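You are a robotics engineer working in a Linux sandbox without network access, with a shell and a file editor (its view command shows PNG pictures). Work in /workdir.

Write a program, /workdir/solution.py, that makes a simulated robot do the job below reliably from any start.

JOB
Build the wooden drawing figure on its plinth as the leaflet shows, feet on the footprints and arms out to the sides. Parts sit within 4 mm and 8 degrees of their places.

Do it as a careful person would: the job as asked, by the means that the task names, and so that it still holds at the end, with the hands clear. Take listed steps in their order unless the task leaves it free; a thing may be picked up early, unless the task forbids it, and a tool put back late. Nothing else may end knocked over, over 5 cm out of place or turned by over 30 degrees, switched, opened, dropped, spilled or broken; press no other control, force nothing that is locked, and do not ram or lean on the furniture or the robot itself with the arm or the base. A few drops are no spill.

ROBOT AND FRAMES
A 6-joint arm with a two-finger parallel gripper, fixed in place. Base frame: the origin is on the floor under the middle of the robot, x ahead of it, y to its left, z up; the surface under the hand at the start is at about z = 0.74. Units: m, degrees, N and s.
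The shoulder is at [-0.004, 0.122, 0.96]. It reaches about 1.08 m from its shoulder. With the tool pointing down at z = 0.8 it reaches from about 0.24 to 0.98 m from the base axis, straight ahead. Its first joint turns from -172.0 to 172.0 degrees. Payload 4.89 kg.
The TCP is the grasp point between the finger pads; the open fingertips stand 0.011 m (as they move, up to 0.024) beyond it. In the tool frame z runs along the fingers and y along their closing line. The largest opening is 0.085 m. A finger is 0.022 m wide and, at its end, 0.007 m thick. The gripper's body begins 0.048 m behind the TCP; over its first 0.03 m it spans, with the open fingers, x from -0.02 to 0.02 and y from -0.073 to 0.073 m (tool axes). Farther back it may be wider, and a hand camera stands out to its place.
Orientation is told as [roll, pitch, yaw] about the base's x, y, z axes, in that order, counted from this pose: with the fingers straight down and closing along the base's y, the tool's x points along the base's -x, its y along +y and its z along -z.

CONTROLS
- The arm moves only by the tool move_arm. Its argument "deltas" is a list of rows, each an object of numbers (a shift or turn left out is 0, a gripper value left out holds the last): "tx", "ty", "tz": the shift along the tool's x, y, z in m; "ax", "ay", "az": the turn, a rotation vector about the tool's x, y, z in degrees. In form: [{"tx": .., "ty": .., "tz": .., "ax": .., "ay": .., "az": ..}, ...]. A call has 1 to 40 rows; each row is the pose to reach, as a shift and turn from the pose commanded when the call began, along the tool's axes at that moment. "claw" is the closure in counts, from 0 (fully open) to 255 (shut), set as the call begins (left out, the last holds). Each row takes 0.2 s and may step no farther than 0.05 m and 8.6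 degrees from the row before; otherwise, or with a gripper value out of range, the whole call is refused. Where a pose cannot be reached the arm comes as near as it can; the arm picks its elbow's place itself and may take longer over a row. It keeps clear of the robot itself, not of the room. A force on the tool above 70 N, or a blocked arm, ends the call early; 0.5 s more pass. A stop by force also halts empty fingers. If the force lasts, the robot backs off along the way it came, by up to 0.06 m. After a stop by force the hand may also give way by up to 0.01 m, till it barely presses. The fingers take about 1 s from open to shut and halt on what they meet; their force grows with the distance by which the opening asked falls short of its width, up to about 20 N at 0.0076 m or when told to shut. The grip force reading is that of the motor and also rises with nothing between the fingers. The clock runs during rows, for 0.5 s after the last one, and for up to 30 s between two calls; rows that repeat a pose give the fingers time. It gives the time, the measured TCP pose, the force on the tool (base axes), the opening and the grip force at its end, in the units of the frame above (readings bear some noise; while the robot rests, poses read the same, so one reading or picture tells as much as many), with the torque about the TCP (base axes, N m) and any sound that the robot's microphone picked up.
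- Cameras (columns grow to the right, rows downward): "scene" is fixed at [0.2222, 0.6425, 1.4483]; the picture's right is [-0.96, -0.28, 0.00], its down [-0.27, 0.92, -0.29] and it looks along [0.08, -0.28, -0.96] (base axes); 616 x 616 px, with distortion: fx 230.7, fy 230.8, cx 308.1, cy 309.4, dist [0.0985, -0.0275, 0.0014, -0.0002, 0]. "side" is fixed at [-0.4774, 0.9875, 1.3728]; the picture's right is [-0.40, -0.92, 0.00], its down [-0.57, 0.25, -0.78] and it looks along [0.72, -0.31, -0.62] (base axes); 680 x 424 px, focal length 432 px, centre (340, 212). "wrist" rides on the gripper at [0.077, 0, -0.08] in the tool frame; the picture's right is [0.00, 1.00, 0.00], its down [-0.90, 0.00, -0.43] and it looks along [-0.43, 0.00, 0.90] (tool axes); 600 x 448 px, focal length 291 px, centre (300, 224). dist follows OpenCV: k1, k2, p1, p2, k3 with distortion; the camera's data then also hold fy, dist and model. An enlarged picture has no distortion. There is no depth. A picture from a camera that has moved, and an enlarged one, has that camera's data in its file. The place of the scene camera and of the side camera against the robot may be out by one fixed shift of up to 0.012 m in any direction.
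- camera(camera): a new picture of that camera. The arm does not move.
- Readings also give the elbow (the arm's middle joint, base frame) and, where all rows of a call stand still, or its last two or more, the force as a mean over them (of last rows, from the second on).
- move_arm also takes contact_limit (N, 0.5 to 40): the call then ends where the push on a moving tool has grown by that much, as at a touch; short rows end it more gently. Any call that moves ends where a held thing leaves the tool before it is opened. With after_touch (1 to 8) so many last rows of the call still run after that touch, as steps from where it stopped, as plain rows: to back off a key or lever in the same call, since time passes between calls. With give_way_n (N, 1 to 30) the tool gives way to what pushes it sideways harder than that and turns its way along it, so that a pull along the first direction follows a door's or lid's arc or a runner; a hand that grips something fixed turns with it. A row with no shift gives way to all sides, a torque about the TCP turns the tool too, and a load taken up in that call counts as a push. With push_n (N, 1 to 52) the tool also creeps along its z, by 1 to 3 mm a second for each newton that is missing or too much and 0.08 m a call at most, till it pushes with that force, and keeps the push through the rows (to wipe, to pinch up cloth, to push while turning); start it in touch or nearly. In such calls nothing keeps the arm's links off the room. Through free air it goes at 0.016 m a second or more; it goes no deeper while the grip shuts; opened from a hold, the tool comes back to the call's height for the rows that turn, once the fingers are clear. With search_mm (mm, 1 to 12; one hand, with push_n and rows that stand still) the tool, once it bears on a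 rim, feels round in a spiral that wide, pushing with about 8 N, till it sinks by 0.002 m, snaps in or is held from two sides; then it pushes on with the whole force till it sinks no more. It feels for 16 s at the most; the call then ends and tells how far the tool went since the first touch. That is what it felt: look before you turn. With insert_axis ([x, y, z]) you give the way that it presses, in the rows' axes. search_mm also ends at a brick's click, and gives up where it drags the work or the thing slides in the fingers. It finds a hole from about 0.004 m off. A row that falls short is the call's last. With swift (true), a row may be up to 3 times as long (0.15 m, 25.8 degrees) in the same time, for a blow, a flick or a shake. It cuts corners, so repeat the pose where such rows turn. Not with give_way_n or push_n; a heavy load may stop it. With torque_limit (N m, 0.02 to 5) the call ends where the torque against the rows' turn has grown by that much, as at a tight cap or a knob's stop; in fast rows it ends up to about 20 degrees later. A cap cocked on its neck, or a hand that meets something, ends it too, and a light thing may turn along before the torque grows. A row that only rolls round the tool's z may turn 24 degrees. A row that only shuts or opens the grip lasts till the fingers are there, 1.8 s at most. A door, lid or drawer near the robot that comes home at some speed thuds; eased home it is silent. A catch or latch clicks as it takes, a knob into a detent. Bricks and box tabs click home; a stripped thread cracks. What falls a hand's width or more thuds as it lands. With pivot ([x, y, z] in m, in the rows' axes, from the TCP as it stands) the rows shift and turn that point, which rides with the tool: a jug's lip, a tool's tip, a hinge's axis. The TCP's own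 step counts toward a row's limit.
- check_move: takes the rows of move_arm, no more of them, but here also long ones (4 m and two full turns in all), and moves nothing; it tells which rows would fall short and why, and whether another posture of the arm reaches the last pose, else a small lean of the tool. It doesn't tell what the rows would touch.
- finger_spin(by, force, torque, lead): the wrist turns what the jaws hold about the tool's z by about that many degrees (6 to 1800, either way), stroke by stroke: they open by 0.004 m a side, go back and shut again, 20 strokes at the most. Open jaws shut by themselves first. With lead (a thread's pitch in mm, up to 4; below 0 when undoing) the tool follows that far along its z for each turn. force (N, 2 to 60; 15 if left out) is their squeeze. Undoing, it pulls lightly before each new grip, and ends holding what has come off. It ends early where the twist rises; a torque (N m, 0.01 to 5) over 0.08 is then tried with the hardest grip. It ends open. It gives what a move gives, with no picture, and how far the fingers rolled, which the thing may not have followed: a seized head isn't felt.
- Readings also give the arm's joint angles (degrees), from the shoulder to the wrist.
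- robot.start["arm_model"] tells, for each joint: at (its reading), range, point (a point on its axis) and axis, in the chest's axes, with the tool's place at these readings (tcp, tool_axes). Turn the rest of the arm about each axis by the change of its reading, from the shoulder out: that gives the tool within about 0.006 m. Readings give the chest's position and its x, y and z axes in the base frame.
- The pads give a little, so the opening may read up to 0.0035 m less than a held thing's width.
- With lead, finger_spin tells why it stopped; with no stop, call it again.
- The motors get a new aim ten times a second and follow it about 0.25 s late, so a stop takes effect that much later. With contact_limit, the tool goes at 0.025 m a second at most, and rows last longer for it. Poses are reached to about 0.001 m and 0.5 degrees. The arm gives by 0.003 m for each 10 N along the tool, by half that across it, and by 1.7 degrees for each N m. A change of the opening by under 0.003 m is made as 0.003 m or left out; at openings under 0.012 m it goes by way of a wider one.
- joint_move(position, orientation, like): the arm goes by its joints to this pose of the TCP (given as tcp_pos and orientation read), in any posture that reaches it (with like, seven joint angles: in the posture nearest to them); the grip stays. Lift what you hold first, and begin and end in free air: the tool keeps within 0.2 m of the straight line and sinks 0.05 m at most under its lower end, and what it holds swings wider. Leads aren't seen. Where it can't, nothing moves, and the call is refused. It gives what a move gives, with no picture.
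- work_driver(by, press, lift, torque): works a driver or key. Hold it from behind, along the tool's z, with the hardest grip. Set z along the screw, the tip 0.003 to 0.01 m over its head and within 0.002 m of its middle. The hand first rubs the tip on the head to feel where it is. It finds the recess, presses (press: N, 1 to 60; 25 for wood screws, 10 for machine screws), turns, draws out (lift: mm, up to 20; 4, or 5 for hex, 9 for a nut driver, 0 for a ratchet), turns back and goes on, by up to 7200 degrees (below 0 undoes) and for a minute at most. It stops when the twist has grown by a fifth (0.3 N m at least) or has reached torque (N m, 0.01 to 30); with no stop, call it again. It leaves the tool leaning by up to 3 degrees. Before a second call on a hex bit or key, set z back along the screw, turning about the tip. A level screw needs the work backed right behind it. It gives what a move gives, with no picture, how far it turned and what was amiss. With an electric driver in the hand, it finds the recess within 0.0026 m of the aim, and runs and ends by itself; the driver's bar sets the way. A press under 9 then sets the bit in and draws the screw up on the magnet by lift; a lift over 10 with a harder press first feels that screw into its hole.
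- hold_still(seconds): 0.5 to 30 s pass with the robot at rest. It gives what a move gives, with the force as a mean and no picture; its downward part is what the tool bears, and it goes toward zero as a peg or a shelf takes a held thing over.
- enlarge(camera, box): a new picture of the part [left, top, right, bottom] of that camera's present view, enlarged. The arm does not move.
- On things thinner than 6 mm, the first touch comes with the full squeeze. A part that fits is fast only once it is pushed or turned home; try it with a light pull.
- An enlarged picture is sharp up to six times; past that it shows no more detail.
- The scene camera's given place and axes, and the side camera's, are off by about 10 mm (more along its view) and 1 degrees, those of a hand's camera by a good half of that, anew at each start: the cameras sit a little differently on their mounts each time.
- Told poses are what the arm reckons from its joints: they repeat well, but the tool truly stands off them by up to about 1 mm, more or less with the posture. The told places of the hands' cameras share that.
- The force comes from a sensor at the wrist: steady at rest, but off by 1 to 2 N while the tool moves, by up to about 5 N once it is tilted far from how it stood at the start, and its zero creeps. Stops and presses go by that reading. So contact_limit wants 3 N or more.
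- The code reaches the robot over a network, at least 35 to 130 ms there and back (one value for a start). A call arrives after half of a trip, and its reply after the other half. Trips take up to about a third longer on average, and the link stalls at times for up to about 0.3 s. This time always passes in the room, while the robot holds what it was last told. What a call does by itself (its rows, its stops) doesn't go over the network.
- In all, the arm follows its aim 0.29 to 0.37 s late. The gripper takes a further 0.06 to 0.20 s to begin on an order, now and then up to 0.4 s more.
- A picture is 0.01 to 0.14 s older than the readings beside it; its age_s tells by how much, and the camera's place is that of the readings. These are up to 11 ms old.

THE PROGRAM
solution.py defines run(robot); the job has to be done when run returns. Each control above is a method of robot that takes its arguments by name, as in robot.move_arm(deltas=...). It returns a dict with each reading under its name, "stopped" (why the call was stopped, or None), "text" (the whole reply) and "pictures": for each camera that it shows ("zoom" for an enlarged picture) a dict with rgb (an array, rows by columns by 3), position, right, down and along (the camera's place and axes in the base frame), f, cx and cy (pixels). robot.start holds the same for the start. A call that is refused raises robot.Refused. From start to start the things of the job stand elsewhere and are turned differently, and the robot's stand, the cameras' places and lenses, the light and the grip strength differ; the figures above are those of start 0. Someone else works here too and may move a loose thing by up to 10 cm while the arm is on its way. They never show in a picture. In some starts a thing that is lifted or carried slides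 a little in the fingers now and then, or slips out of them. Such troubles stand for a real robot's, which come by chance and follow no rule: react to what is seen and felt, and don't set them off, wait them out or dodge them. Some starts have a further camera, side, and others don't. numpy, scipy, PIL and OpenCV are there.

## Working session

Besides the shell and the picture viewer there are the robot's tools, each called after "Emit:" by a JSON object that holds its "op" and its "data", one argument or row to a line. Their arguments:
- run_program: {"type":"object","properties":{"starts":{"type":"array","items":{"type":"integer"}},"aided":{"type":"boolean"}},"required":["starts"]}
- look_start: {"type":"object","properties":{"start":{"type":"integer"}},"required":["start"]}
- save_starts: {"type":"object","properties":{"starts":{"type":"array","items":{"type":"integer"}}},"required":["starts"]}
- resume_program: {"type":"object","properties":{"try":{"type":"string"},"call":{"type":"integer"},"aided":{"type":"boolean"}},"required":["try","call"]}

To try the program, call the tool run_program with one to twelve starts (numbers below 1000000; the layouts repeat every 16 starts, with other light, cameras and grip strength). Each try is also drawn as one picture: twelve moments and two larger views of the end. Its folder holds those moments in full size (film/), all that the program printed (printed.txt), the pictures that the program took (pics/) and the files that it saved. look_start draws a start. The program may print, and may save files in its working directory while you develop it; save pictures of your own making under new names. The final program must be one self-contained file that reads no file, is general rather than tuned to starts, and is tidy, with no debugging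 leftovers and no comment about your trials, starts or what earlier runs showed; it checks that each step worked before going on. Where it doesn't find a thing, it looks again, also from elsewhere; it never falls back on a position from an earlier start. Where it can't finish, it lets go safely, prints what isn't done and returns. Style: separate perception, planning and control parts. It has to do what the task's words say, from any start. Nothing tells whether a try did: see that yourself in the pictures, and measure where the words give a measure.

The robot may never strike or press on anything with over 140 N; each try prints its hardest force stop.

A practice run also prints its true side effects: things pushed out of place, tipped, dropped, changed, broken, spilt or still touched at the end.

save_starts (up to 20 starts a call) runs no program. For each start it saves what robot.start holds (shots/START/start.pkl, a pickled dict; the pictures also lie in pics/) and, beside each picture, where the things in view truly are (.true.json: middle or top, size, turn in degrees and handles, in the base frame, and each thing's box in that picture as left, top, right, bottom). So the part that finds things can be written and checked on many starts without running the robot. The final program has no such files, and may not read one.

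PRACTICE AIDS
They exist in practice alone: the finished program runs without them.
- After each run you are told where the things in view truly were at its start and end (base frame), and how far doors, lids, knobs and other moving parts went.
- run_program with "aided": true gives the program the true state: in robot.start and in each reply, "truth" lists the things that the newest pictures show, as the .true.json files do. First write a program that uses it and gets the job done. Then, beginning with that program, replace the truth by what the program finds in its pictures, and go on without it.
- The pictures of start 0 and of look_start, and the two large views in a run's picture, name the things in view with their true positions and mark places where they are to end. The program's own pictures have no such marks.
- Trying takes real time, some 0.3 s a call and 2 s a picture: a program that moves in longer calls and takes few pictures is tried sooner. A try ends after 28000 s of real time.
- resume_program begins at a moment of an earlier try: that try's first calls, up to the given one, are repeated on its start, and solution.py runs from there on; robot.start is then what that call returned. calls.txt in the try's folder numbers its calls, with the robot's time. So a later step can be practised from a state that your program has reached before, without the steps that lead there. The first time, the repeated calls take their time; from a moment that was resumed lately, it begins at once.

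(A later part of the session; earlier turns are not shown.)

```bash
cd /workdir && cat L.py && cat src/d_survey.py
```

```text
import sys, types, pickle, time, glob
src = ''.join(open(f).read() for f in sorted(glob.glob('/workdir/src/*.py')))
exec(compile(src, 'sol', 'exec'), globals())
np.set_printoptions(precision=2, suppress=True, linewidth=170)
SH = {s.name: s for s in (FOOT, SHIN, THIGH, PELVIS, CHEST, HEAD, UPPER_ARM, FOREARM, PLINTH)}
class Log:
    def __init__(s, r):
        s.L, s.start, s.misc = pickle.load(open(glob.glob(f'/workdir/runs/{r}/log.pkl')[0], 'rb'))
        s.kin = Kinematics(s.start)
    def view(s, i, mount=None):
        tag, pic, tool, m, white, opening, load, things = s.L[i]
        pic = dict(pic, rgb=cv2.imdecode(pic['jpg'], 1))
        sc = [Thing(hand_shape(round(opening, 3)), tool)] + ([Thing(SH[load[0]], tool @ load[1])] if load else [])
        v = View(pic, tool, m if mount is None else mount, sc); v.white = tuple(white); v.index = i
        return v
    def load(s, i): l = s.L[i][6]; return l and Thing(SH[l[0]], l[1])
    def things(s, i): return [Thing(SH[n], p) for n, p in s.L[i][7]]
    def tags(s): return [(i, l[0]) for i, l in enumerate(s.L)]
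def overlay(v,things,others=(),gamma=1,label=''):
    im=(255*(v.rgb[:,:,::-1]/255.)**gamma).astype(np.uint8).copy()
    for t in things:
        sc=v.pixel_size(t.pose[:3,3])
        pts,nr,lk=outline(v,t,list(things)+list(others),max(4,.0007/sc))
        if not len(pts): continue
        off,w=find_edges(v,v.project(pts),nr,lk,max(3,.0008/sc))
        met=np.max(w*(np.abs(off)*sc<max(.0003,sc)),1)
        for u,m in zip(v.project(pts),met):
            cv2.circle(im,tuple(np.round(u).astype(int).tolist()),1,(0,255,0) if m>.2 else (0,200,255) if m>.08 else (0,0,255),-1)
    if label: cv2.putText(im,str(label),(5,25),0,.7,(255,0,255),2)
    return im
def sheet(ims,cols,path='v/a.png',scale=1):
    ims=[cv2.resize(i,ims[0].shape[1::-1]) for i in ims]
    while len(ims)%cols: ims.append(ims[0]*0)
    im=np.vstack([np.hstack(ims[i:i+cols]) for i in range(0,len(ims),cols)])
    cv2.imwrite(path,cv2.resize(im,None,fx=scale,fy=scale,interpolation=cv2.INTER_AREA))
def ps(P): return f'{P[:3,3]*1000} rv {turn_vector(P[:3,:3])/DEG}'
def world_at(g,i):
    w=World(g.kin); w.table=g.misc['table']; w.fixed=g.misc['fixed']; w.spots=g.misc['spots']; w.margins=g.misc.get('margins')
    T=g.things(i); P=T[0].pose
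    w.top=g.misc.get('top',apply(P,[(-.58,-.33,0),(.525,-.33,0),(.525,.3,0),(-.58,.3,0)])[:,:2])
    for st in w.steps:
        for t in T:
            if t.shape is st.shape and np.linalg.norm(t.pose[:3,3]-st.drawn(P)[:3,3])<.012 and not st.thing: st.thing=t; T.remove(t); break
    w.loose=T
    return w
def why(space,tool,grasp):
    k=space.kinematics; out=[]
    for p in (tool, backed_off(tool), shifted(tool, Z*LIFT), backed_off(tool, STAND_OFF/2)):
        j=k.solve(p)
        out.append('far' if j is None else 'lim'+str(np.nonzero((j<=k.limits[:,0])|(j>=k.limits[:,1]))[0]) if not k.reaches(p) else '%.1f'%(1000*space.clearance(p,grasp.opening)))
    return out
# ======================================================================================
# Perception, part 2: what is on the table
# ======================================================================================

BOARD_HEIGHT = 0.012
LEAFLET_SIZE = (0.43, 0.34)


def level_grid(centre, half, cell, height):
    """Points of a level square: rows run along y, columns along x."""
    steps = np.arange(-round(half / cell), round(half / cell) + 1) * cell
    x, y = np.meshgrid(centre[0] + steps, centre[1] + steps)
    return np.dstack([x, y, np.full_like(x, height)])


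def in_sight(view, points, behind=()):
    """Which points of a grid the picture shows, past the hand and the given things."""
    hidden = cv2.dilate(view.silhouette(view.screens), np.ones((15, 15), np.uint8))
    hidden |= cv2.dilate(view.silhouette(behind), np.ones((7, 7), np.uint8))
    pixels = view.project(points)
    return view.contains(pixels, 2) & (view.local(points)[..., 2] > 0.03) & (view.sample(hidden, pixels) == 0)


def plinth_places(view, table):
    """Where the picture shows a dark disc with a light middle, the likeliest first."""
    cell = 4 * MM
    grid = level_grid(view.pose[:3, 3], 0.9, cell, table + 0.015)
    light, seen = view.sample(view.tones(1)[..., 0], view.project(grid)), in_sight(view, grid)
    middle, score = cv2.GaussianBlur(light, (0, 0), 0.012 / cell), 0.0
    for angle in np.arange(0, 360, 15) * DEG:
        top, beside = (tuple(np.round(heading(angle)[:2] * radius / cell).astype(int)) for radius in (0.047, 0.076))
        on_top, both_seen = np.roll(light, top, (0, 1)), np.roll(seen, top, (0, 1)) & np.roll(seen, beside, (0, 1))
        score += both_seen * np.clip(np.minimum(np.roll(light, beside, (0, 1)), middle) - on_top, -0.3, 0.3) / 7.2
    score = cv2.GaussianBlur(score, (0, 0), 1.5)
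    peaks = (score == ndimage.maximum_filter(score, 15)) & (score > 0.5)
    return [(*grid[peaks][k][:2], table) for k in np.argsort(-score[peaks])[:3]]


def fit_plinth(views, place, count=8):
    """The plinth near a place, whichever way it is turned."""
    bodies = [fit(views, Thing(PLINTH, pose_of(place, turn(Z * yaw))), [0.005, 0.005, 0.008, 0, 0, 0.15])
              for yaw in np.arange(2 * count) * np.pi / count]
    return max(bodies, key=lambda body: body.support)


def table_white(views, plinth):
    """The logarithm of the table's colour where it is lit, from the ground round the plinth."""
    grid = level_grid(plinth[:3, 3], 0.16, 8 * MM, plinth[2, 3])
    colours = np.concatenate([view.sample(view.rgb, view.project(grid))[in_sight(view, grid)] for view in views])
    tones = np.log(colours + 8.0)
    return tuple(np.median(tones[tones[:, 2] > np.median(tones[:, 2])], 0))


def wood_map(view, known):
    """How wooden each pixel is and whether it counts. Wide wooden areas are furniture; known things are left out."""
    wood = woodness(view.tones(0.7)).astype(np.float32)
    wide = cv2.morphologyEx((wood > 0.4).astype(np.uint8), cv2.MORPH_OPEN, np.ones((45, 45), np.uint8))
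    wood[cv2.dilate(wide, np.ones((25, 25), np.uint8)) > 0] = 0
    hidden = cv2.dilate(view.silhouette(view.screens), np.ones((15, 15), np.uint8))
    hidden |= cv2.dilate(view.silhouette(known), np.ones((5, 5), np.uint8))
    return np.dstack([wood, np.ones_like(wood)]) * (1 - hidden[..., None].astype(np.float32))


def look_up(view, image, points):
    """The image's values where the points show, and zeros where they don't."""
    pixels = np.where(view.local(points)[..., 2:] > 0.03, view.project(points), -9.0)
    return cv2.remap(image, pixels.astype(np.float32), None, cv2.INTER_LINEAR, borderMode=cv2.BORDER_CONSTANT)


class Finder:
    """Finds loose parts in pictures taken from several sides, as rough guesses for each."""
    CELL = 2 * MM
    FLOORS = (0, BOARD_HEIGHT, PLINTH.pegs[0, 2])
    LEVELS = (0.007, 0.014, 0.021, 0.028)

    def __init__(self, views, table, known, shapes):
        self.views, self.table, self.shapes = views, table, shapes
        self.maps = [wood_map(view, known) for view in views]

    def bulk(self, centre, half):
        """A level grid, and for each of its points how well the pictures agree that wood stands there."""
        grid, bulk = level_grid(centre, half, 4 * MM, self.table), 0.0
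        for level in self.LEVELS:
            seen = sum(look_up(view, image, grid + Z * level) for view, image in zip(self.views, self.maps))
            wood, count = np.moveaxis(seen, -1, 0)
            bulk += np.clip((wood - 1.1) / np.maximum(count - 0.9, 0.5) * 2 - 1, 0, 1) * (count > 1.5)
        return grid, bulk

    def guesses(self):
        for shape in self.shapes:
            for index, rest in enumerate(shape.rests):
                turns = 18 if index else 18 // shape.symmetry if shape.symmetry else 1
                for k in range(turns):
                    yield shape, pose_of(rotation=turn(Z * k * 20 * DEG)) @ rest

    def matches(self, seed):
        """For each way that a part may stand near the seed, the wooden area that it explains, the largest first."""
        level, size, play, shift = 0.015, 61, 18, 10
        grid = level_grid(seed, (size + play) * self.CELL, self.CELL, self.table + level)
        shifts = level_grid((0, 0), shift * self.CELL, self.CELL, 0)
        sights, found = [], []
        for view, image in zip(self.views, self.maps):
            wood, count = np.moveaxis(look_up(view, image, grid), -1, 0)
            eye = view.pose[:3, 3] - grid[size + play, size + play]
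            if count[size:-size, size:-size].mean() > 0.3 and np.hypot(*eye[:2]) < 1.5 * eye[2]:
                sights.append((eye, wood - 0.45 * count))
        for shape, pose in self.guesses() if len(sights) > 1 else ():
            scores = np.zeros((len(self.FLOORS), *shifts.shape[:2]))
            pieces = [apply(pose, piece.points) - Z * level for piece in shape.pieces]
            for eye, evidence in sights:
                flat = [(eye + (points - eye) * eye[2] / (eye[2] - points[:, 2:]))[:, :2] for points in pieces]
                area = covered(evidence, [points / self.CELL for points in flat], play)
                for floor, score in zip(self.FLOORS, scores):
                    parallax = np.clip(eye[:2] / eye[2] * floor / self.CELL, shift - play, play - shift)
                    x, y = np.round(play - shift - parallax).astype(int)
                    score += area[y:y + len(score), x:x + len(score)]
            floor, y, x = np.unravel_index(scores.argmax(), scores.shape)
            found.append((scores.max() / len(sights) * self.CELL ** 2,
                          Thing(shape, shifted(pose, seed + shifts[y, x] + Z * self.FLOORS[floor]))))
        return sorted(found, key=lambda match: -match[0])

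    def run(self, centre, half):
        """For each wooden thing in the square, a short list of what it may be."""
        grid, bulk = self.bulk(centre, half)
        bulk = cv2.GaussianBlur(bulk, (0, 0), 2.5)
        peaks = (bulk == ndimage.maximum_filter(bulk, 7)) & (bulk > 0.15)
        for seed in grid[peaks][np.argsort(-bulk[peaks])][:40]:
            matches = self.matches(seed) if self.bulk(seed, 0.016)[1].sum() > 5 else []
            if matches and matches[0][0] > 90 * MM ** 2:
                yield distinct([thing for area, thing in matches if area > 0.6 * matches[0][0]])
                for view, image in zip(self.views, self.maps):
                    image[cv2.dilate(view.silhouette([matches[0][1]]), np.ones((5, 5), np.uint8)) > 0] = 0


def distinct(things):
    """The first few of each shape that differ in pose, upright ones always among them."""
    kept = []
    for thing in things:
        rivals = [other for other in kept if other.shape is thing.shape and other.upright == thing.upright]
        differs = all(thing.turn_from(other.pose) > 35 * DEG for other in rivals)
        if differs and len(rivals) < (2 if thing.upright else 4):
            kept.append(thing)
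    return kept


def covered(evidence, outlines, play):
    """The sum of the evidence under convex outlines, drawn round its middle, for each shift up to the play."""
    middle = len(evidence) // 2
    corners = np.clip(np.concatenate(outlines), play - middle + 1, middle - play - 1)
    low, high = np.floor(corners.min(0)).astype(int), np.ceil(corners.max(0)).astype(int) + 1
    mask = np.zeros((high - low)[::-1] * 3, np.uint8)
    for points in outlines:
        cv2.fillConvexPoly(mask, cv2.convexHull(np.round(((points - low) * 3 + 1) * 8).astype(np.int32)), 255, shift=3)
    mask = cv2.resize(mask, None, fx=1 / 3, fy=1 / 3, interpolation=cv2.INTER_AREA).astype(np.float32) / 255
    (left, top), (right, bottom) = middle + low - play, middle + high + play
    return cv2.matchTemplate(np.ascontiguousarray(evidence[top:bottom, left:right]), mask, cv2.TM_CCORR)


def stereo_points(views):
    """Points in the room at which features of two pictures meet."""
    sift, features, points = cv2.SIFT_create(contrastThreshold=0.02), [], [np.zeros((0, 3))]
    for view in views:
        free = 1 - cv2.dilate(view.silhouette(view.screens), np.ones((15, 15), np.uint8))
        keys, looks = sift.detectAndCompute(cv2.cvtColor(view.rgb, cv2.COLOR_RGB2GRAY), free)
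        if len(keys) > 1:
            rays = view.rays([key.pt for key in keys])
            features.append((view.pose[:3, 3], rays / np.linalg.norm(rays, axis=1)[:, None], looks))
    for (eye, rays, looks), (other_eye, other_rays, other_looks) in itertools.combinations(features, 2):
        pairs = [(best.queryIdx, best.trainIdx) for best, second in cv2.BFMatcher().knnMatch(looks, other_looks, 2)
                 if best.distance < 0.8 * second.distance]
        a, b = (some[np.array(pairs, int).reshape(-1, 2)[:, k]] for k, some in enumerate((rays, other_rays)))
        normals, base = np.cross(a, b), other_eye - eye
        sines = np.linalg.norm(normals, axis=1) + 1e-9
        reach = np.sum(np.cross(base, b) * normals, 1) / sines ** 2
        good = (sines > 0.12) & (np.abs(normals @ base) / sines < 3 * MM) & (reach > 0.1) & (reach < 1.0)
        points.append((eye + a * reach[:, None])[good])
    return np.concatenate(points)


def find_leaflet(points, table):
    """The standing leaflet, from the steep plane that most raised points lie on, or None."""
    points, random, best = points[points[:, 2] > table + 0.025], np.random.default_rng(0), []
    for corners in random.choice(points, (400, 3)) if len(points) > 30 else ():
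        normal = unit(np.cross(corners[1] - corners[0], corners[2] - corners[0]))
        on_it = points[np.abs((points - corners[0]) @ normal) < 5 * MM]
        if len(on_it) > len(best) and 0.05 < abs(normal[2]) < 0.85:
            best = on_it
    if len(best) < 30:
        return None
    best = best[cKDTree(best).query(best, 4)[0][:, -1] < 0.04]
    middle = best.mean(0)
    normal = np.linalg.svd(best - middle, full_matrices=False)[2][2]
    normal *= np.sign(normal[2])
    across = unit(np.cross(Z, normal))
    up = np.cross(normal, across)
    left, right = np.percentile((best - middle) @ across, (0.5, 99.5))
    width, height = LEAFLET_SIZE
    sheet = [(x, y, z) for x in (min(right - width, left - 0.02), max(left + width, right + 0.02))
             for y in (0, height) for z in (0, 3 * MM)]
    return Thing(Shape("leaflet", [np.array(sheet) / MM]),
                 pose_of(middle - up * (middle[2] - table) / up[2], np.c_[across, up, normal]))


def survey_ground(views, table, parts, things):
    """Points on the low things among the parts, such as the peg board; bare places; and the top's corners."""
    cell, places = 5 * MM, np.array([part.middle[:2] for part in parts])
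    grid = level_grid(places.mean(0), 0.6, cell, table + 0.6 * BOARD_HEIGHT)
    coloured, lit, count = np.zeros((3, *grid.shape[:2]), np.float32)
    for view in views:
        light, yellow, red = np.moveaxis(view.sample(view.tones(0.7), view.project(grid)), -1, 0)
        seen = in_sight(view, grid, things)
        coloured += seen & ((red > 0.09) | (yellow > 0.2))
        lit += seen & (np.abs(red) < 0.06) & (np.abs(yellow) < 0.1) & (light > -0.3)
        count += seen
    raised = ndimage.binary_opening(ndimage.gaussian_filter(coloured - 0.45 * count, 0.8) > 0.01, iterations=2)
    outside = -inset(grid[..., :2], np.r_[places, places + 0.01, places - (0.01, 0)])
    clean = ndimage.binary_closing((lit > np.maximum(0.4 * count, 1)) | (outside < 0), iterations=3) & ~raised
    room = ndimage.distance_transform_edt(clean) * cell
    bare = ((room > 0.05) & (outside < 0.16))[::4, ::4]
    patches = ndimage.label(room > 0.02)[0]
    top = np.r_[grid[np.isin(patches, patches[(outside < 0) & (patches > 0)])][:, :2], places]
    return (grid[raised & (outside < 0.1)] * (1, 1, 0) + Z * (table + BOARD_HEIGHT),
            grid[::4, ::4][bare] * (1, 1, 0) + Z * table, top[ConvexHull(top).vertices])


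def lengthwise(thing):
    """The rotation about the vertical that takes x along a thing's length, as seen from above."""
    length = np.linalg.svd((thing.points - thing.middle)[:, :2], full_matrices=False)[2][0]
    return turn(Z * np.arctan2(length[1], length[0]))


def rests_like(thing, table):
    """All the ways that a part could rest on the patch that the thing covers."""
    def patch(other):
        local = other.points @ lengthwise(thing)
        return lengthwise(thing) @ (*(local.min(0) + local.max(0))[:2] / 2, max(local[:, 2].min(), table))

    for rest, half in itertools.product(thing.shape.rests, (0, np.pi)):
        rotation = lengthwise(thing) @ turn(Z * half) @ lengthwise(Thing(thing.shape, rest)).T
        other = Thing(thing.shape, pose_of(Z * table, rotation) @ rest)
        yield Thing(thing.shape, shifted(other.pose, patch(thing) - patch(other)))


def fit_loose(views, thing, others, doubt=1.0):
    """Fits a part that stands or lies by itself."""
    frame = pose_of(thing.middle, lengthwise(thing))
    shaped = thing.shape.symmetry > 0
    turns = (0.005, 0.005, 0.15 * shaped) if thing.upright else (0.25 * shaped, 0.12, 0.15)
    return fit(views, thing, np.r_[3 * MM, 3 * MM, 1.5 * MM, turns] * doubt, frame, others)


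def overlap(views, thing, others):
    """From 0 to 1: how well the thing's silhouettes cover the wood that is seen there, and nothing else."""
    both, either = 0.0, 1e-9
    for view in views:
        wood, counts = woodness(view.tones(0.7)), 1 - view.silhouette([*others, *view.screens])
        inside = view.silhouette([thing])
        near = cv2.distanceTransform(1 - inside, cv2.DIST_L2, 3) * view.pixel_size(thing.middle) < 5 * MM
        both += np.sum(counts * wood * inside)
        either += np.sum(counts * near * np.maximum(wood, inside))
    return both / either


def showing(view, thing, others):
    """The share of the thing's surface that lies in the picture and that nothing else covers."""
    points = apply(thing.pose, thing.shape.skin(8 * MM))
    front = [other for other in others if other is not thing and (
        other.shape.name == "leaflet" or view.local(other.middle)[2] < view.local(thing.middle)[2])]
    return in_sight(view, points[None], front).mean()


def telling_views(views, thing, others):
    """Three views that show a thing well, from sides as different as may be."""
    sights = [(showing(view, thing, others), unit(thing.middle - view.pose[:3, 3]), view) for view in views]
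    sights, chosen, ways = [sight for sight in sights if sight[0] > 0.4], [], [-Z]
    while sights and len(chosen) < 3:
        best = max(sights, key=lambda sight: sight[0] ** 2 * min(0.7, *(angle_between(sight[1], way) for way in ways)))
        sights = [sight for sight in sights if sight is not best]
        chosen.append(best[2])
        ways.append(best[1])
    return chosen


def still_there(views, thing, others):
    """Whether wide views agree with a loose part's pose, or don't show its place."""
    views = [view for view in views if showing(view, thing, others) > 0.7]
    return len(views) < 2 or overlap(views, thing, others) > 0.5


def identify(views, guesses, others, table):
    """For each shape among the guesses, its merit from 0 to 1 and the thing that fits the pictures best."""
    best = {}
    for guess in guesses:
        body = fit_loose(views, guess, others)
        thing = Thing(guess.shape, body.pose)
        sunk = max(table - 2 * MM - thing.points[:, 2].min(), 0)
        merit = body.support * overlap(views, thing, others) * np.exp(-(sunk / (4 * MM)) ** 2)
        best[guess.shape] = max(best.get(guess.shape, (-1, None)), (merit, thing), key=lambda pair: pair[0])
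    return best


def share_out(sightings, shapes):
    """Gives each of the shapes to at most one of the things sighted, so that they fit best as a whole."""
    merits = np.array([[sighting.get(shape, (0,))[0] for shape in shapes] for sighting in sightings])
    pairs = zip(*linear_sum_assignment(-merits)) if sightings else ()
    return [sightings[row][shapes[column]][1] for row, column in pairs
            if merits[row, column] > max(0.3, 0.8 * max(merit for merit, _ in sightings[row].values()))]


def stray_wood(view, things, point):
    """Whether the picture shows wood near a point of the table that none of the things accounts for."""
    size = view.pixel_size(point)
    known = cv2.distanceTransform(1 - view.silhouette([*things, *view.screens]), cv2.DIST_L2, 3) * size < 6 * MM
    stray = ndimage.binary_opening((woodness(view.tones(1)) > 0.7) & ~known, iterations=int(4.5 * MM / size) + 1)
    rays = view.rays(np.argwhere(stray)[:, ::-1])
    hits = view.pose[:3, 3] + rays * ((point[2] - view.pose[2, 3]) / np.minimum(rays[:, 2:], -0.01))
    return np.sum(np.linalg.norm(hits - point, axis=1) < 0.09) * size ** 2 > 200 * MM ** 2


def fit_held(view, load):
    """The held part's pose in the tool frame, and whether it hangs as it was taken but for its height.

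    One picture tells little about distance, so a few kinds of slide are weighed, and not all poses.
    """
    views, pads, spin = [view.from_tool()], pose_of(Z * 0.015), 0.05 * (load.shape.symmetry > 0)
    taken = fit(views, load, [0.3 * MM, 0.7 * MM, 0.4 * MM, 0.025, 0.007, spin], pads)
    slides = [pose_of(Z * shift * MM, turn(Y * angle * DEG))
              for shift in (-3, 0, 3, 6, 10) for angle in range(-15, 16, 5)]
    slides += [pose_of(X * shift * MM) for shift in (-6, -4, -2, 2, 4, 6)]
    rolls = [pose_of(rotation=turn(X * angle * DEG)) for angle in range(-35, 36, 7) if angle]
    rivals = [fit(views, Thing(load.shape, pads @ motion @ inverse(pads) @ load.pose),
                  [0.3 * MM, 0.7 * MM, 1.5 * MM, 0.03, 0.04, spin], pads) for motion in slides + rolls]
    gains = [(rival.support - taken.support) * taken.length - np.dot(gap(rival.pose, taken.pose), (0.2, 0.012))
             for rival in rivals]
    slid = rivals[np.argmax(gains)]
    shift = view.tool[:3, :3] @ (slid.pose - taken.pose)[:3, 3]
    untilted = angle_between(slid.pose[:3, 2], taken.pose[:3, 2]) < 2.5 * DEG
    if max(gains) < 6 * MM or (untilted and np.linalg.norm(shift) < 1.5 * MM):
        return taken, taken.support > 0.5
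    return slid, slid.support > 0.75 and untilted and np.linalg.norm(shift[:2]) < 1.2 * MM and abs(shift[2]) < 8 * MM


def figure_bodies(steps):
    """Bodies for parts of the figure, each riding on the one that bears it."""
    bodies = {}
    for step in steps:
        parent, spin = bodies.get(step.parents[0]) if step.pegs else None, 0.05 * (step.shape.symmetry > 0)
        if step.pegs:
            error = step.socket - step.thing.pose[:3, 3]
            step.thing.pose = shifted(step.thing.pose, error if parent else error * Z)
        shift = (0.5, 0.5, 0.4) if parent else (1.5, 1.5, 0.8)
        bodies[step] = Body(step.thing, np.r_[np.array(shift) * MM, step.play, step.play, spin], parent=parent)
    return list(bodies.values())


def fit_figure(views, steps, others):
    """Fits parts of the figure, from where they were and after a wider search, and moves those that show."""
    others = [thing for thing in others if all(thing is not step.thing for step in steps)]
    fits = [Fitter(views, figure_bodies(steps), others).run(search) for search in (False, True)]
    bodies = dict(zip(steps, max(fits, key=lambda some: sum((body.support + body.presence - 1) * body.length
                                                            for body in some))))
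    poses = {step: body.pose for step, body in bodies.items() if body.length > 0.02 and body.seen}
    for step, body in bodies.items():
        if step not in poses:
            body.state = np.zeros(6)
        step.thing.pose = poses.get(step, body.pose)
    return bodies
```

```bash
cd /workdir && cat src/c_vision.py src/h_scout.py
```

```text
# ======================================================================================
# Perception, part 1: pictures, and shapes fitted to their outlines
# ======================================================================================

MOUNT_SPREAD = (0.007, 0.007, 0.014, 0.012, 0.012, 0.012)


class View:
    """A wrist picture. mount is the camera's true seat against its told one; screens are the hand and its load."""

    def __init__(self, picture, tool, mount, screens=()):
        self.rgb = picture.get("rgb")
        self.tool, self.mount, self.screens = tool, mount, list(screens)
        self.focal = picture["f"]
        self.centre = np.array([picture["cx"], picture["cy"]]) - 0.5
        self.size = np.array(self.rgb.shape[1::-1])
        self.white = (0.0, 0.0, 0.0)

    @property
    def pose(self):
        return self.tool @ CAMERA_ON_TOOL @ self.mount

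    def from_tool(self):
        """The same picture with the tool at the origin, past the bare hand."""
        view = copy.copy(self)
        view.tool, view.screens = np.eye(4), [Thing(self.screens[0].shape, np.eye(4))]
        return view

    def local(self, points):
        pose = self.pose
        return (np.asarray(points) - pose[:3, 3]) @ pose[:3, :3]

    def project(self, points):
        local = self.local(points)
        return local[..., :2] / np.maximum(local[..., 2:], 0.01) * self.focal + self.centre

    def contains(self, pixels, margin=0):
        return np.all((pixels >= margin) & (pixels <= self.size - 1 - margin), axis=-1)

    def pixel_size(self, point):
        return max(self.local(point)[2], 0.02) / self.focal

    def rays(self, pixels):
        flat = (np.asarray(pixels, float) - self.centre) / self.focal
        return np.concatenate([flat, np.ones_like(flat[..., :1])], -1) @ self.pose[:3, :3].T

    def tones(self, blur):
        """Lightness, yellowness and redness as logarithms, so that shade changes only the first."""
        return self.blurred_tones(max(round(2 * blur) / 2, 0.7), self.white)

    @functools.lru_cache(maxsize=30)
    def blurred_tones(self, blur, white):
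        smooth = cv2.GaussianBlur(self.rgb.astype(np.float32), (0, 0), blur)
        red, green, blue = np.moveaxis(np.log(smooth + 8) - np.float32(white), 2, 0)
        return np.dstack([(red + green + blue) / 3, green - blue, red - green])

    @property
    def grain(self):
        """The usual contrast between neighbouring points, as it would be at the lightness of white."""
        return self.raw_grain / np.exp(np.mean(self.white))

    def raw_grain(self):
        tones = cv2.blur(self.blurred_tones(0.7, (0.0, 0.0, 0.0)), (1, 4))[::5]
        return np.median(contrast(tones[:, 2:], tones[:, :-2]) * np.exp(tones[:, 2:, 0]))

    def sample(self, image, pixels):
        return cv2.remap(image, pixels.astype(np.float32), None, cv2.INTER_LINEAR, borderMode=cv2.BORDER_REPLICATE)

    def silhouette(self, things):
        """The pixels that the things cover. The plinth's disc is left out, since parts may lie on it."""
        mask = np.zeros(self.rgb.shape[:2], np.uint8)
        for thing in things:
            for piece in (piece for piece in thing.shape.pieces if piece.look == "wood"):
                corners = np.round(self.project(apply(thing.pose, piece.points)) * 8).astype(np.int32)
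                cv2.fillConvexPoly(mask, cv2.convexHull(corners), 1, shift=3)
        return mask


def woodness(tones):
    """From 0 to 1: how much a tone looks like the figure's pale wood, which is more yellow than red."""
    yellow, red = tones[..., 1], tones[..., 2]
    margins = [(yellow - 0.07) / 0.12, (yellow - red + 0.06) / 0.08, (0.72 - yellow) / 0.1]
    return np.clip(np.minimum.reduce(margins), 0, 1)


def contrast(inner, outer):
    change = inner - outer
    return np.sqrt(change[..., 0] ** 2 + 6 * change[..., 1] ** 2 + 3 * change[..., 2] ** 2)


def edge_strength(inner, outer, look, grain):
    """From 0 to 1: how much a change of tone looks like the outline of a piece, and not like the picture's grain."""
    if look == "wood":
        noise = 2 * grain * np.exp(-0.5 * (inner + outer)[..., 0])
        size = np.sqrt(np.maximum(contrast(inner, outer) ** 2 - noise ** 2, 0))
    else:
        size = np.maximum((inner - outer)[..., 0] * (1 if look == "light" else -1), 0)
    return size / (size + 0.12)


def plausibility(inner, look):
    return 0.1 + 0.9 * woodness(inner) if look == "wood" else 1.0


def rim(view, corners, spacing):
    """Evenly spaced points on a convex piece's outline, with their outward normals in the picture."""
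    pixels = view.project(corners)
    order = cv2.convexHull(pixels.astype(np.float32), returnPoints=False).ravel()
    corners, pixels = corners[order], pixels[order]
    sides = np.roll(pixels, -1, 0) - pixels
    lengths = np.linalg.norm(sides, axis=1) + 1e-9
    normals = sides[:, ::-1] * (1, -1) / lengths[:, None]
    normals *= np.sign(np.sum(normals * (pixels - pixels.mean(0))))
    ends = np.r_[0, np.cumsum(lengths)]
    along = np.arange(0.5 * spacing, ends[-1], max(spacing, ends[-1] / 1500))
    side = np.searchsorted(ends, along) - 1
    share = ((along - ends[side]) / lengths[side])[:, None]
    return (1 - share) * corners[side] + share * np.roll(corners, -1, 0)[side], normals[side]


def unhidden(view, points, thing, margin, but=None):
    """Which points the thing leaves in sight."""
    free = np.ones(len(points), bool)
    pixels, back = view.project(points), inverse(thing.pose)
    eye, slack = apply(back, view.pose[:3, 3]), max(margin, 0) * view.focal / 0.04
    for piece in thing.shape.pieces:
        corners = view.project(apply(thing.pose, piece.points))
        near = free & np.all((pixels > corners.min(0) - slack) & (pixels < corners.max(0) + slack), 1)
        if piece is not but and near.any():
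            free[near] = ~piece.hides(eye, apply(back, points[near]), margin)
    return free


def outline(view, thing, others, spacing):
    """The thing's visible outline: points, picture normals and the looks of their pieces."""
    found = []
    for piece in thing.shape.pieces:
        points, normals = rim(view, apply(thing.pose, piece.points), spacing)
        keep = view.contains(view.project(points), 5)
        keep[keep] = unhidden(view, points[keep], thing, -0.1 * MM, piece)
        found.append((points[keep], normals[keep], np.full(keep.sum(), piece.look, object)))
    points, normals, looks = (np.concatenate(column) for column in zip(*found))
    keep = np.ones(len(points), bool)
    for other, margin in [(o, 1.2 * MM) for o in view.screens] + [(o, -0.1 * MM) for o in others]:
        if other is not thing and keep.any():
            keep[keep] = unhidden(view, points[keep], other, margin)
    return points[keep], normals[keep], looks[keep]


def find_edges(view, pixels, normals, looks, reach):
    """Edges along each normal within reach (pixels): their offsets and their weights."""
    stride = max(1.0, reach / 10)
    steps = np.arange(-int(reach / stride) - 5, int(reach / stride) + 3) * stride
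    lines = pixels[:, None] + normals[:, None] * steps[:, None]
    across = normals[:, None, ::-1] * (-1.5, 1.5) * stride
    tones = sum(view.sample(view.tones(0.6 * stride), lines + k * across) for k in (-1, 0, 1)) / 3
    strength, likely = np.zeros((2, len(pixels), len(steps) - 4))
    for look in set(looks):
        these = tones[looks == look]
        strength[looks == look] = edge_strength(these[:, 2:-2], these[:, 4:], look, view.grain)
        likely[looks == look] = plausibility(these[:, :-4], look)
    before, here, after = strength[:, :-2], strength[:, 1:-1], strength[:, 2:]
    shift = np.clip(0.5 * (after - before) / (2 * here - before - after + 1e-9), -0.5, 0.5)
    weights = np.where((here > before) & (here >= after), np.maximum(here - 0.15, 0) / 0.85, 0)
    return steps[4:-2] + shift * stride, weights * likely[:, 1:-1]


def motion_rows(points, direction, frame):
    """How a small shift and turn of the frame moves each point along its direction."""
    axes = frame[:3, :3]
    return np.c_[direction @ axes, np.cross(points - frame[:3, 3], direction) @ axes]


def picture_slopes(view, points, normals):
    """The directions in which a point's motion shows along a picture normal, in metres at the point."""
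    local = view.local(points)
    return np.c_[normals, -np.sum(normals * local[:, :2], 1) / local[:, 2]] @ view.pose[:3, :3].T


class Body:
    """A thing whose pose is sought. It may shift and turn in its frame by about spread, and rides on its parent."""

    def __init__(self, thing, spread, frame=None, parent=None):
        self.start, self.parent = thing.pose, parent
        self.thing = Thing(thing.shape, thing.pose)
        self.frame = pose_of(thing.pose[:3, 3]) if frame is None else frame
        self.spread = np.maximum(np.asarray(spread, float), 1e-6)
        self.state = np.zeros(6)
        self.length = 0.0  # of its outline, as far as that is in sight
        self.support = self.presence = 0.0  # the shares of that outline that meet an edge closely, and roughly

    @property
    def seen(self):
        return self.presence > 0.72

    @property
    def carried(self):
        return np.eye(4) if self.parent is None else self.parent.motion

    @property
    def motion(self):
        return self.carried @ self.frame @ pose_of(self.state[:3], turn(self.state[3:])) @ inverse(self.frame)

    @property
    def pose(self):
        return self.motion @ self.start

    @property
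    def frame_now(self):
        return self.carried @ self.frame @ pose_of(self.state[:3])


class Fitter:
    """Fits bodies to pictures: a random search for the rough pose, then least squares on the edges."""

    def __init__(self, views, bodies, others=()):
        self.views, self.bodies = views, bodies
        self.things = [body.thing for body in bodies] + list(others)
        self.random = np.random.default_rng(0)

    def outlines(self, body, spacing):
        for each in self.bodies:
            each.thing.pose = each.pose
        for view in self.views:
            scale = view.pixel_size(body.thing.pose[:3, 3])
            points, normals, looks = outline(view, body.thing, self.things, max(2.0, spacing / scale))
            if len(points):
                yield view, scale, points, normals, looks, max(2.0 * scale, spacing)

    def sweep(self, body, share, grain):
        """Tries many poses round the present one and keeps the one whose outline meets most edges."""
        tries = np.r_[[np.zeros(6)], self.random.normal(size=(500, 6)) * body.spread * share]
        score = -0.5 * np.sum(((body.state + tries) / body.spread) ** 2, 1)
        stiff = [each for each in self.bodies if each.parent is body and each.spread[3] < body.spread[3] / 2]
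        for view, scale, points, normals, looks, _ in (found for each in [body, *stiff]
                                                       for found in self.outlines(each, 2.5 * MM)):
            flows = [motion_rows(points, picture_slopes(view, points, np.tile(axis, (len(points), 1))),
                                 body.frame_now) * (view.focal / view.local(points)[:, 2:]) for axis in np.eye(2)]
            pixels = view.project(points) + np.stack([tries @ flow.T for flow in flows], -1)
            span = max(1.0, grain / scale)
            inner, outer = (view.sample(view.tones(0.6 * span), pixels + k * span * normals) for k in (-1, 1))
            for look in set(looks):
                these = looks == look
                score += 3 * np.sum(edge_strength(inner[:, these], outer[:, these], look, view.grain)
                                    * plausibility(inner[:, these], look), 1)
        body.state = body.state + tries[score.argmax()]

    def measure(self, reach, with_mount):
        """For all outline points: motion rows, edge offsets (m), edge weights, owner, length and pixel size."""
        found = []
        for index, body in enumerate(self.bodies):
            for view, scale, points, normals, looks, spacing in self.outlines(body, 0.7 * MM):
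                offsets, weights = find_edges(view, view.project(points), normals, looks, max(3, reach / scale))
                best = np.argsort(-weights, 1)[:, :4]
                slopes = picture_slopes(view, points, normals)
                rows = np.zeros((len(points), len(self.bodies) + 1, 6))
                link = body
                while link is not None:
                    rows[:, self.bodies.index(link)] = motion_rows(points, slopes, link.frame_now)
                    link = link.parent
                rows[:, -1] = -motion_rows(points, slopes, view.pose) * with_mount
                sizes = view.local(points)[:, 2] / view.focal
                found.append((rows.reshape(len(points), -1), np.take_along_axis(offsets, best, 1) * sizes[:, None],
                              np.take_along_axis(weights, best, 1), np.full(len(points), index),
                              np.full(len(points), spacing), sizes))
        return [np.concatenate(column) for column in zip(*found)]

    def refine(self, reach, mount_state=None):
        """One round of least squares, in which each outline point draws toward the edges near it."""
        found = self.measure(reach, mount_state is not None)
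        if not found:
            return np.zeros(6)
        rows, offsets, weights, owner, lengths, sizes = found
        state = np.concatenate([body.state for body in self.bodies] + [np.zeros(6) if mount_state is None
                                                                        else mount_state])
        prior = 1 / np.concatenate([body.spread for body in self.bodies] + [MOUNT_SPREAD]) ** 2
        finest = np.maximum(0.15 * MM, 0.6 * sizes)
        step = np.zeros(len(state))
        for width in np.geomspace(0.5 * reach, 0.2 * reach, 8):
            width = np.maximum(width, finest)
            pull = weights * np.exp(-0.5 * ((offsets - (rows @ step)[:, None]) / width[:, None]) ** 2)
            total = pull.sum(1)
            aim = np.sum(pull * offsets, 1) / (total + 1e-9)
            trust = total / (total + 0.15) * lengths / (6 * MM) / np.maximum(0.5 * width, 1.5 * finest) ** 2
            normal = rows.T @ (trust[:, None] * rows) + np.diag(prior)
            step = np.linalg.solve(normal, rows.T @ (trust * aim) - prior * state)
        misses = np.abs(offsets - (rows @ step)[:, None]) / np.maximum(0.3 * MM, sizes)[:, None]
        closely, roughly = (np.clip(np.max(weights * (misses < most), 1) / 0.25, 0, 1) * lengths for most in (1, 2.5))
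        for index, body in enumerate(self.bodies):
            body.state = body.state + step[6 * index:6 * index + 6]
            body.length = lengths[owner == index].sum()
            body.support = closely[owner == index].sum() / (body.length + 1e-6)
            body.presence = roughly[owner == index].sum() / (body.length + 1e-6)
        return step[-6:]

    def run(self, search=True):
        for body in self.bodies if search else ():
            lever = np.linalg.norm(apply(body.start, body.thing.shape.points) - body.frame[:3, 3], axis=1).max()
            size = max(body.spread[:3].max(), 0.6 * lever * body.spread[3:].max())
            share = 1.0
            while share * size > 0.9 * MM:
                self.sweep(body, share, np.clip(0.4 * share * size, 0.6 * MM, 2.5 * MM))
                share *= 0.5
        for reach in (2.0, 1.2, 0.8):
            self.refine(reach * MM)
        return self.bodies


def fit(views, thing, spread, frame=None, others=()):
    return Fitter(views, [Body(thing, spread, frame)], [other for other in others if other is not thing]).run()[0]


def calibrate(views, plinth):
    """Finds the wrist camera's true seat and the plinth's pose from several views of the plinth."""
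    body = Body(plinth, [0.02, 0.02, 0.01, 0, 0, 0.3])
    fitter, state = Fitter(views, [body]), np.zeros(6)
    for reach in (14, 12, 9, 6, 4, 2, 1.2, 0.8):
        for view in views:
            view.mount = pose_of(state[:3], turn(state[3:]))
        state = state + fitter.refine(reach * MM, state)
    return pose_of(state[:3], turn(state[3:])), body


# ======================================================================================
# Control, part 2: going to look, and keeping what is known of the table up to date
# ======================================================================================

class Scout:
    HIGH = 0.41  # above the table; clear of the leaflet and of the finished figure

    def __init__(self, arm, world):
        self.arm, self.world = arm, world

    def travel(self, goal, opening=None):
        """Goes to a tool pose round all that is known, and sets empty fingers to the opening on the way."""
        arm = self.arm
        way, rooms = self.world.space().route(arm.aim, goal, max(opening or 0, arm.opening), arm.load)
        arm.follow(way, rooms, **({} if opening is None else {"claw": arm.claw_for(opening)}))

    def tour(self, poses, opening=None):
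        """Visits those of the poses that can be reached safely; yields the number of each on arrival."""
        for number, pose in enumerate(poses):
            if self.world.space().clearance(pose, max(opening or 0, self.arm.opening), self.arm.load) > Space.TIGHT:
                try:
                    self.travel(pose, opening)
                except NoWay:
                    continue
                yield number

    def views_from(self, poses, points, opening=None, margin=1.15):
        views = [self.arm.look(points, margin) for _ in self.tour(poses, opening)]
        if not views:
            raise Trouble("there is no place to look from")
        return views

    def views_round(self, hover, wanted, points, opening=None, margin=1.15, space=None):
        """Close views of the points from beside a hovering pose, in which the hand doesn't hide the wanted ones."""
        poses = viewpoints(space or self.world.space(), hover, wanted, opening or self.arm.opening, self.arm.load)
        return self.views_from(poses, points, opening, margin)

    def rise(self, radius=None):
        """Takes the hand up above everything, if asked also to a radius from the robot, and opens it there."""
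        aim, kinematics = self.arm.aim, self.world.kinematics
        out = (aim[:3, 3] - kinematics.base) * (1, 1, 0)
        place = kinematics.base + unit(out) * (radius or np.linalg.norm(out))
        place[2] = self.world.table + self.HIGH
        bearings = (yaw_of(aim @ pose_of(rotation=TOOL_DOWN)), outward_bearing(kinematics, place))
        poses = (kinematics.nearest_reached(pose_of(place, turn(Z * bearing) @ TOOL_DOWN)) for bearing in bearings)
        if next(self.tour([pose for pose in poses if pose is not None]), None) is None:
            raise Trouble("there is no clear way up")
        if not self.arm.load:
            self.arm.set_fingers(WIDEST)

    def withdraw(self):
        self.rise(0.45)

    def find_plinth(self):
        """Looks all round, from here and then from farther to each side, until the plinth shows."""
        kinematics, table = self.world.kinematics, self.world.table
        here = self.arm.aim[:3, 3] - kinematics.base
        places = [kinematics.base + turn(Z * pan * DEG) @ here for pan in (0, 35, -35, 70, -70)]
        poses = [pose_of(place, turn(Z * (outward_bearing(kinematics, place) + turned * DEG)) @ TOOL_DOWN)
                 for place in places for turned in (0, 80, 155, -80)]
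        for _ in self.tour(poses):
            for place in plinth_places(self.arm.look(), table):
                body = fit_plinth([self.arm.look(PLINTH.points * 1.3 + place)], place)
                if body.support > 0.58:
                    return Thing(PLINTH, body.pose)
        raise Trouble("the plinth is nowhere to be seen")

    def first_look(self):
        """Finds the plinth, calibrates the camera on it, and maps the table."""
        arm, world = self.arm, self.world
        self.rise()
        plinth = self.find_plinth()
        centre, rim_points = (*plinth.pose[:2, 3], world.table), apply(plinth.pose, PLINTH.points * 1.2)
        pairs = [(arm.look(), arm.look(rim_points))
                 for _ in self.tour(ring_round(world.kinematics, np.array(centre), 0.36, 8))]
        views, close = (list(some) for some in zip(*pairs))
        arm.white = table_white(views, plinth.pose)
        for view in views + close:
            view.white = arm.white
        for last in (False, True):
            arm.mount, body = calibrate(close, plinth)
            plinth, world.table = Thing(PLINTH, body.pose), body.pose[2, 3]
            for view in views:
                view.mount = arm.mount
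            world.leaflet = [leaflet for leaflet in [find_leaflet(stereo_points(views), world.table)] if leaflet]
            world.fixed = np.concatenate([np.zeros((0, 3))] + [apply(leaflet.pose, leaflet.shape.skin(8 * MM))
                                                               for leaflet in world.leaflet])
            if not last:
                close += self.views_from(calibration_poses(world.kinematics, plinth.middle), rim_points)
        if not body.seen:
            arm.mount = np.eye(4)
            raise Trouble("the camera could not be calibrated")
        world.steps[0].thing = plinth
        self.find_parts(views, plinth.pose[:3, 3])
        low, world.spots, world.top = survey_ground(views, world.table, world.things(), world.things() + world.leaflet)
        world.fixed = np.r_[world.fixed, low]

    def find_parts(self, views, centre):
        """Finds missing parts in wide views, and goes back to those views' places to tell them apart close up."""
        world = self.world
        for _ in range(3):
            known = world.things() + world.leaflet
            shapes = list(dict.fromkeys(world.missing))
            guesses = list(Finder(views, world.table, known, shapes).run(centre, 0.6)) if shapes else []
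            rough = [some[0] for some in guesses]
            chosen = [telling_views(views, thing, known + rough) for thing in rough]
            visits, close = [view for view in views[::-1] if any(view in some for some in chosen)], [[] for _ in rough]
            for number in self.tour([view.tool for view in visits]):
                for thing, wanted, taken in zip(rough, chosen, close):
                    if visits[number] in wanted:
                        taken.append(self.arm.look(thing.middle + 0.045 * np.r_[np.eye(3), -np.eye(3)]))
            sightings = [identify(taken, some, known + [thing for thing in rough if thing is not some[0]], world.table)
                         for taken, some in zip(close, guesses) if len(taken) > 1]
            found = share_out(sightings, world.missing)
            world.loose += found
            if not found:
                return

    def search(self, centre):
        """Looks round a point, forgets loose parts that aren't where they were, and finds missing ones."""
        world = self.world
        centre = np.array((*centre[:2], world.table))
        views = [self.arm.look() for _ in self.tour(ring_round(world.kinematics, centre, self.HIGH, 7), WIDEST)]
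        world.loose = [thing for thing in world.loose if still_there(views, thing, world.things(thing))]
        self.find_parts(views, centre)

    def review(self, lost_at):
        """Checks the whole table anew, and searches farther afield while a part is missing."""
        world = self.world
        self.rise()
        self.check_plinth()
        self.check_figure()
        plinth = world.plinth[:3, 3]
        self.search(plinth)
        afield = [plinth + 0.4 * heading(yaw_of(world.plinth) + angle * DEG) for angle in (-90, -30, -150, 20, 160)]
        for centre in [lost_at] + sorted(afield, key=lambda point: np.linalg.norm(point - lost_at)):
            if world.missing:
                self.search(centre)

    def front_views(self, points):
        """Close views of a piece of the figure from in front."""
        middle, ahead = (points.min(0) + points.max(0)) / 2, yaw_of(self.world.plinth) + np.pi / 2
        poses = (looking_at(middle, 0.27, ahead + turned * DEG, 12 * DEG) for turned in (-50, 0, 50))
        return self.views_from([pose for pose in map(self.world.kinematics.nearest_reached, poses) if pose is not None],
                               points)

    def check_plinth(self):
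        """Makes sure of the plinth's place; if it has been moved, the figure has gone with it."""
        world, plinth = self.world, self.world.steps[0].thing
        outward = outward_bearing(world.kinematics, plinth.middle)
        poses = [looking_at(plinth.middle, 0.5, outward + turned * DEG, 12 * DEG) for turned in (-40, 40)]
        views = self.views_from(poses, apply(plinth.pose, PLINTH.points * 1.3))
        body = fit(views, plinth, [4 * MM, 4 * MM, 0.3 * MM, 0, 0, 0.03], others=world.things())
        if not body.seen:
            self.rise()
            found = self.find_plinth()
            views = self.views_from(ring_round(world.kinematics, found.pose[:3, 3], self.HIGH, 3), found.points)
            body = fit_plinth(views, found.pose[:3, 3])
        if body.seen and gap(body.pose, plinth.pose)[0] > 2 * MM:
            motion = body.pose @ inverse(plinth.pose)
            for thing in world.figure:
                thing.pose = motion @ thing.pose

    def check_figure(self):
        """Looks at the figure's topmost parts and at the places of lost ones, and counts as done what is there."""
        world = self.world
        for step in world.open_steps:
            if step.shape in world.missing and all(parent.thing for parent in step.parents):
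                step.thing = Thing(step.shape, step.seat(world.plinth))
        while tops := [step for step in world.steps[1:] if step.thing and not world.borne_by(step)]:
            steps = [step for step in world.steps if any(step in world.linked(top) for top in tops)]
            views = self.front_views(np.concatenate([step.thing.points for step in steps]))
            seen = {step for step, body in fit_figure(views, steps, world.things()).items() if body.seen}
            for step in steps:
                if step.thing and seen.isdisjoint([step, *world.borne_by(step)]) and not self.find_turned(views, step):
                    world.take_out(step)
            if all(step.thing for step in steps):
                return

    def find_turned(self, views, step):
        """Tells whether a part sits on its peg turned some other way, and notes how."""
        world, moved = self.world, [step, *self.world.borne_by(step)]
        others = world.things(*(other.thing for other in moved))
        most = 180 // step.shape.symmetry if step.shape.symmetry else 0
        turns = [step.thing.pose @ pose_of(rotation=turn(Z * angle * DEG)) for angle in range(-most, most + 1, 10)]
        body = max((fit(views, Thing(step.shape, pose), [1.5 * MM, 1.5 * MM, MM, 0.08, 0.08, 0.08], others=others)
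                    for pose in turns), key=lambda body: body.support)
        if body.presence < 0.8 or np.linalg.norm(body.pose[:3, 3] - step.socket) > 0.006:
            return False
        motion = body.pose @ inverse(step.thing.pose)
        for other in moved:
            other.thing.pose = motion @ other.thing.pose
        return True

    def rests_otherwise(self, views, thing):
        """Tells whether close views show a loose part resting another way than was thought, and notes how."""
        others, table = self.world.things(thing), self.world.table
        (merit, _), (best, other) = (identify(views, guesses, others, table)[thing.shape]
                                     for guesses in ([thing], rests_like(thing, table)))
        if best < max(merit + 0.06, 0.6):
            return False
        before, thing.pose = thing.pose, other.pose
        return thing.turn_from(before) > 20 * DEG

    def locate(self, views, thing, doubt=1.0):
        """Refines a loose part's pose; it has to be there in the newest view, too."""
        others = self.world.things(thing)
        body = fit_loose(views, thing, others, doubt)
        newest = fit_loose(views[-1:], Thing(thing.shape, body.pose), others, 0.1)
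        if not (body.support > 0.58 and body.seen and newest.seen):
            self.world.loose.remove(thing)
            raise Trouble(f"the {thing.shape.name} is not where it was")
        thing.pose = body.pose
```

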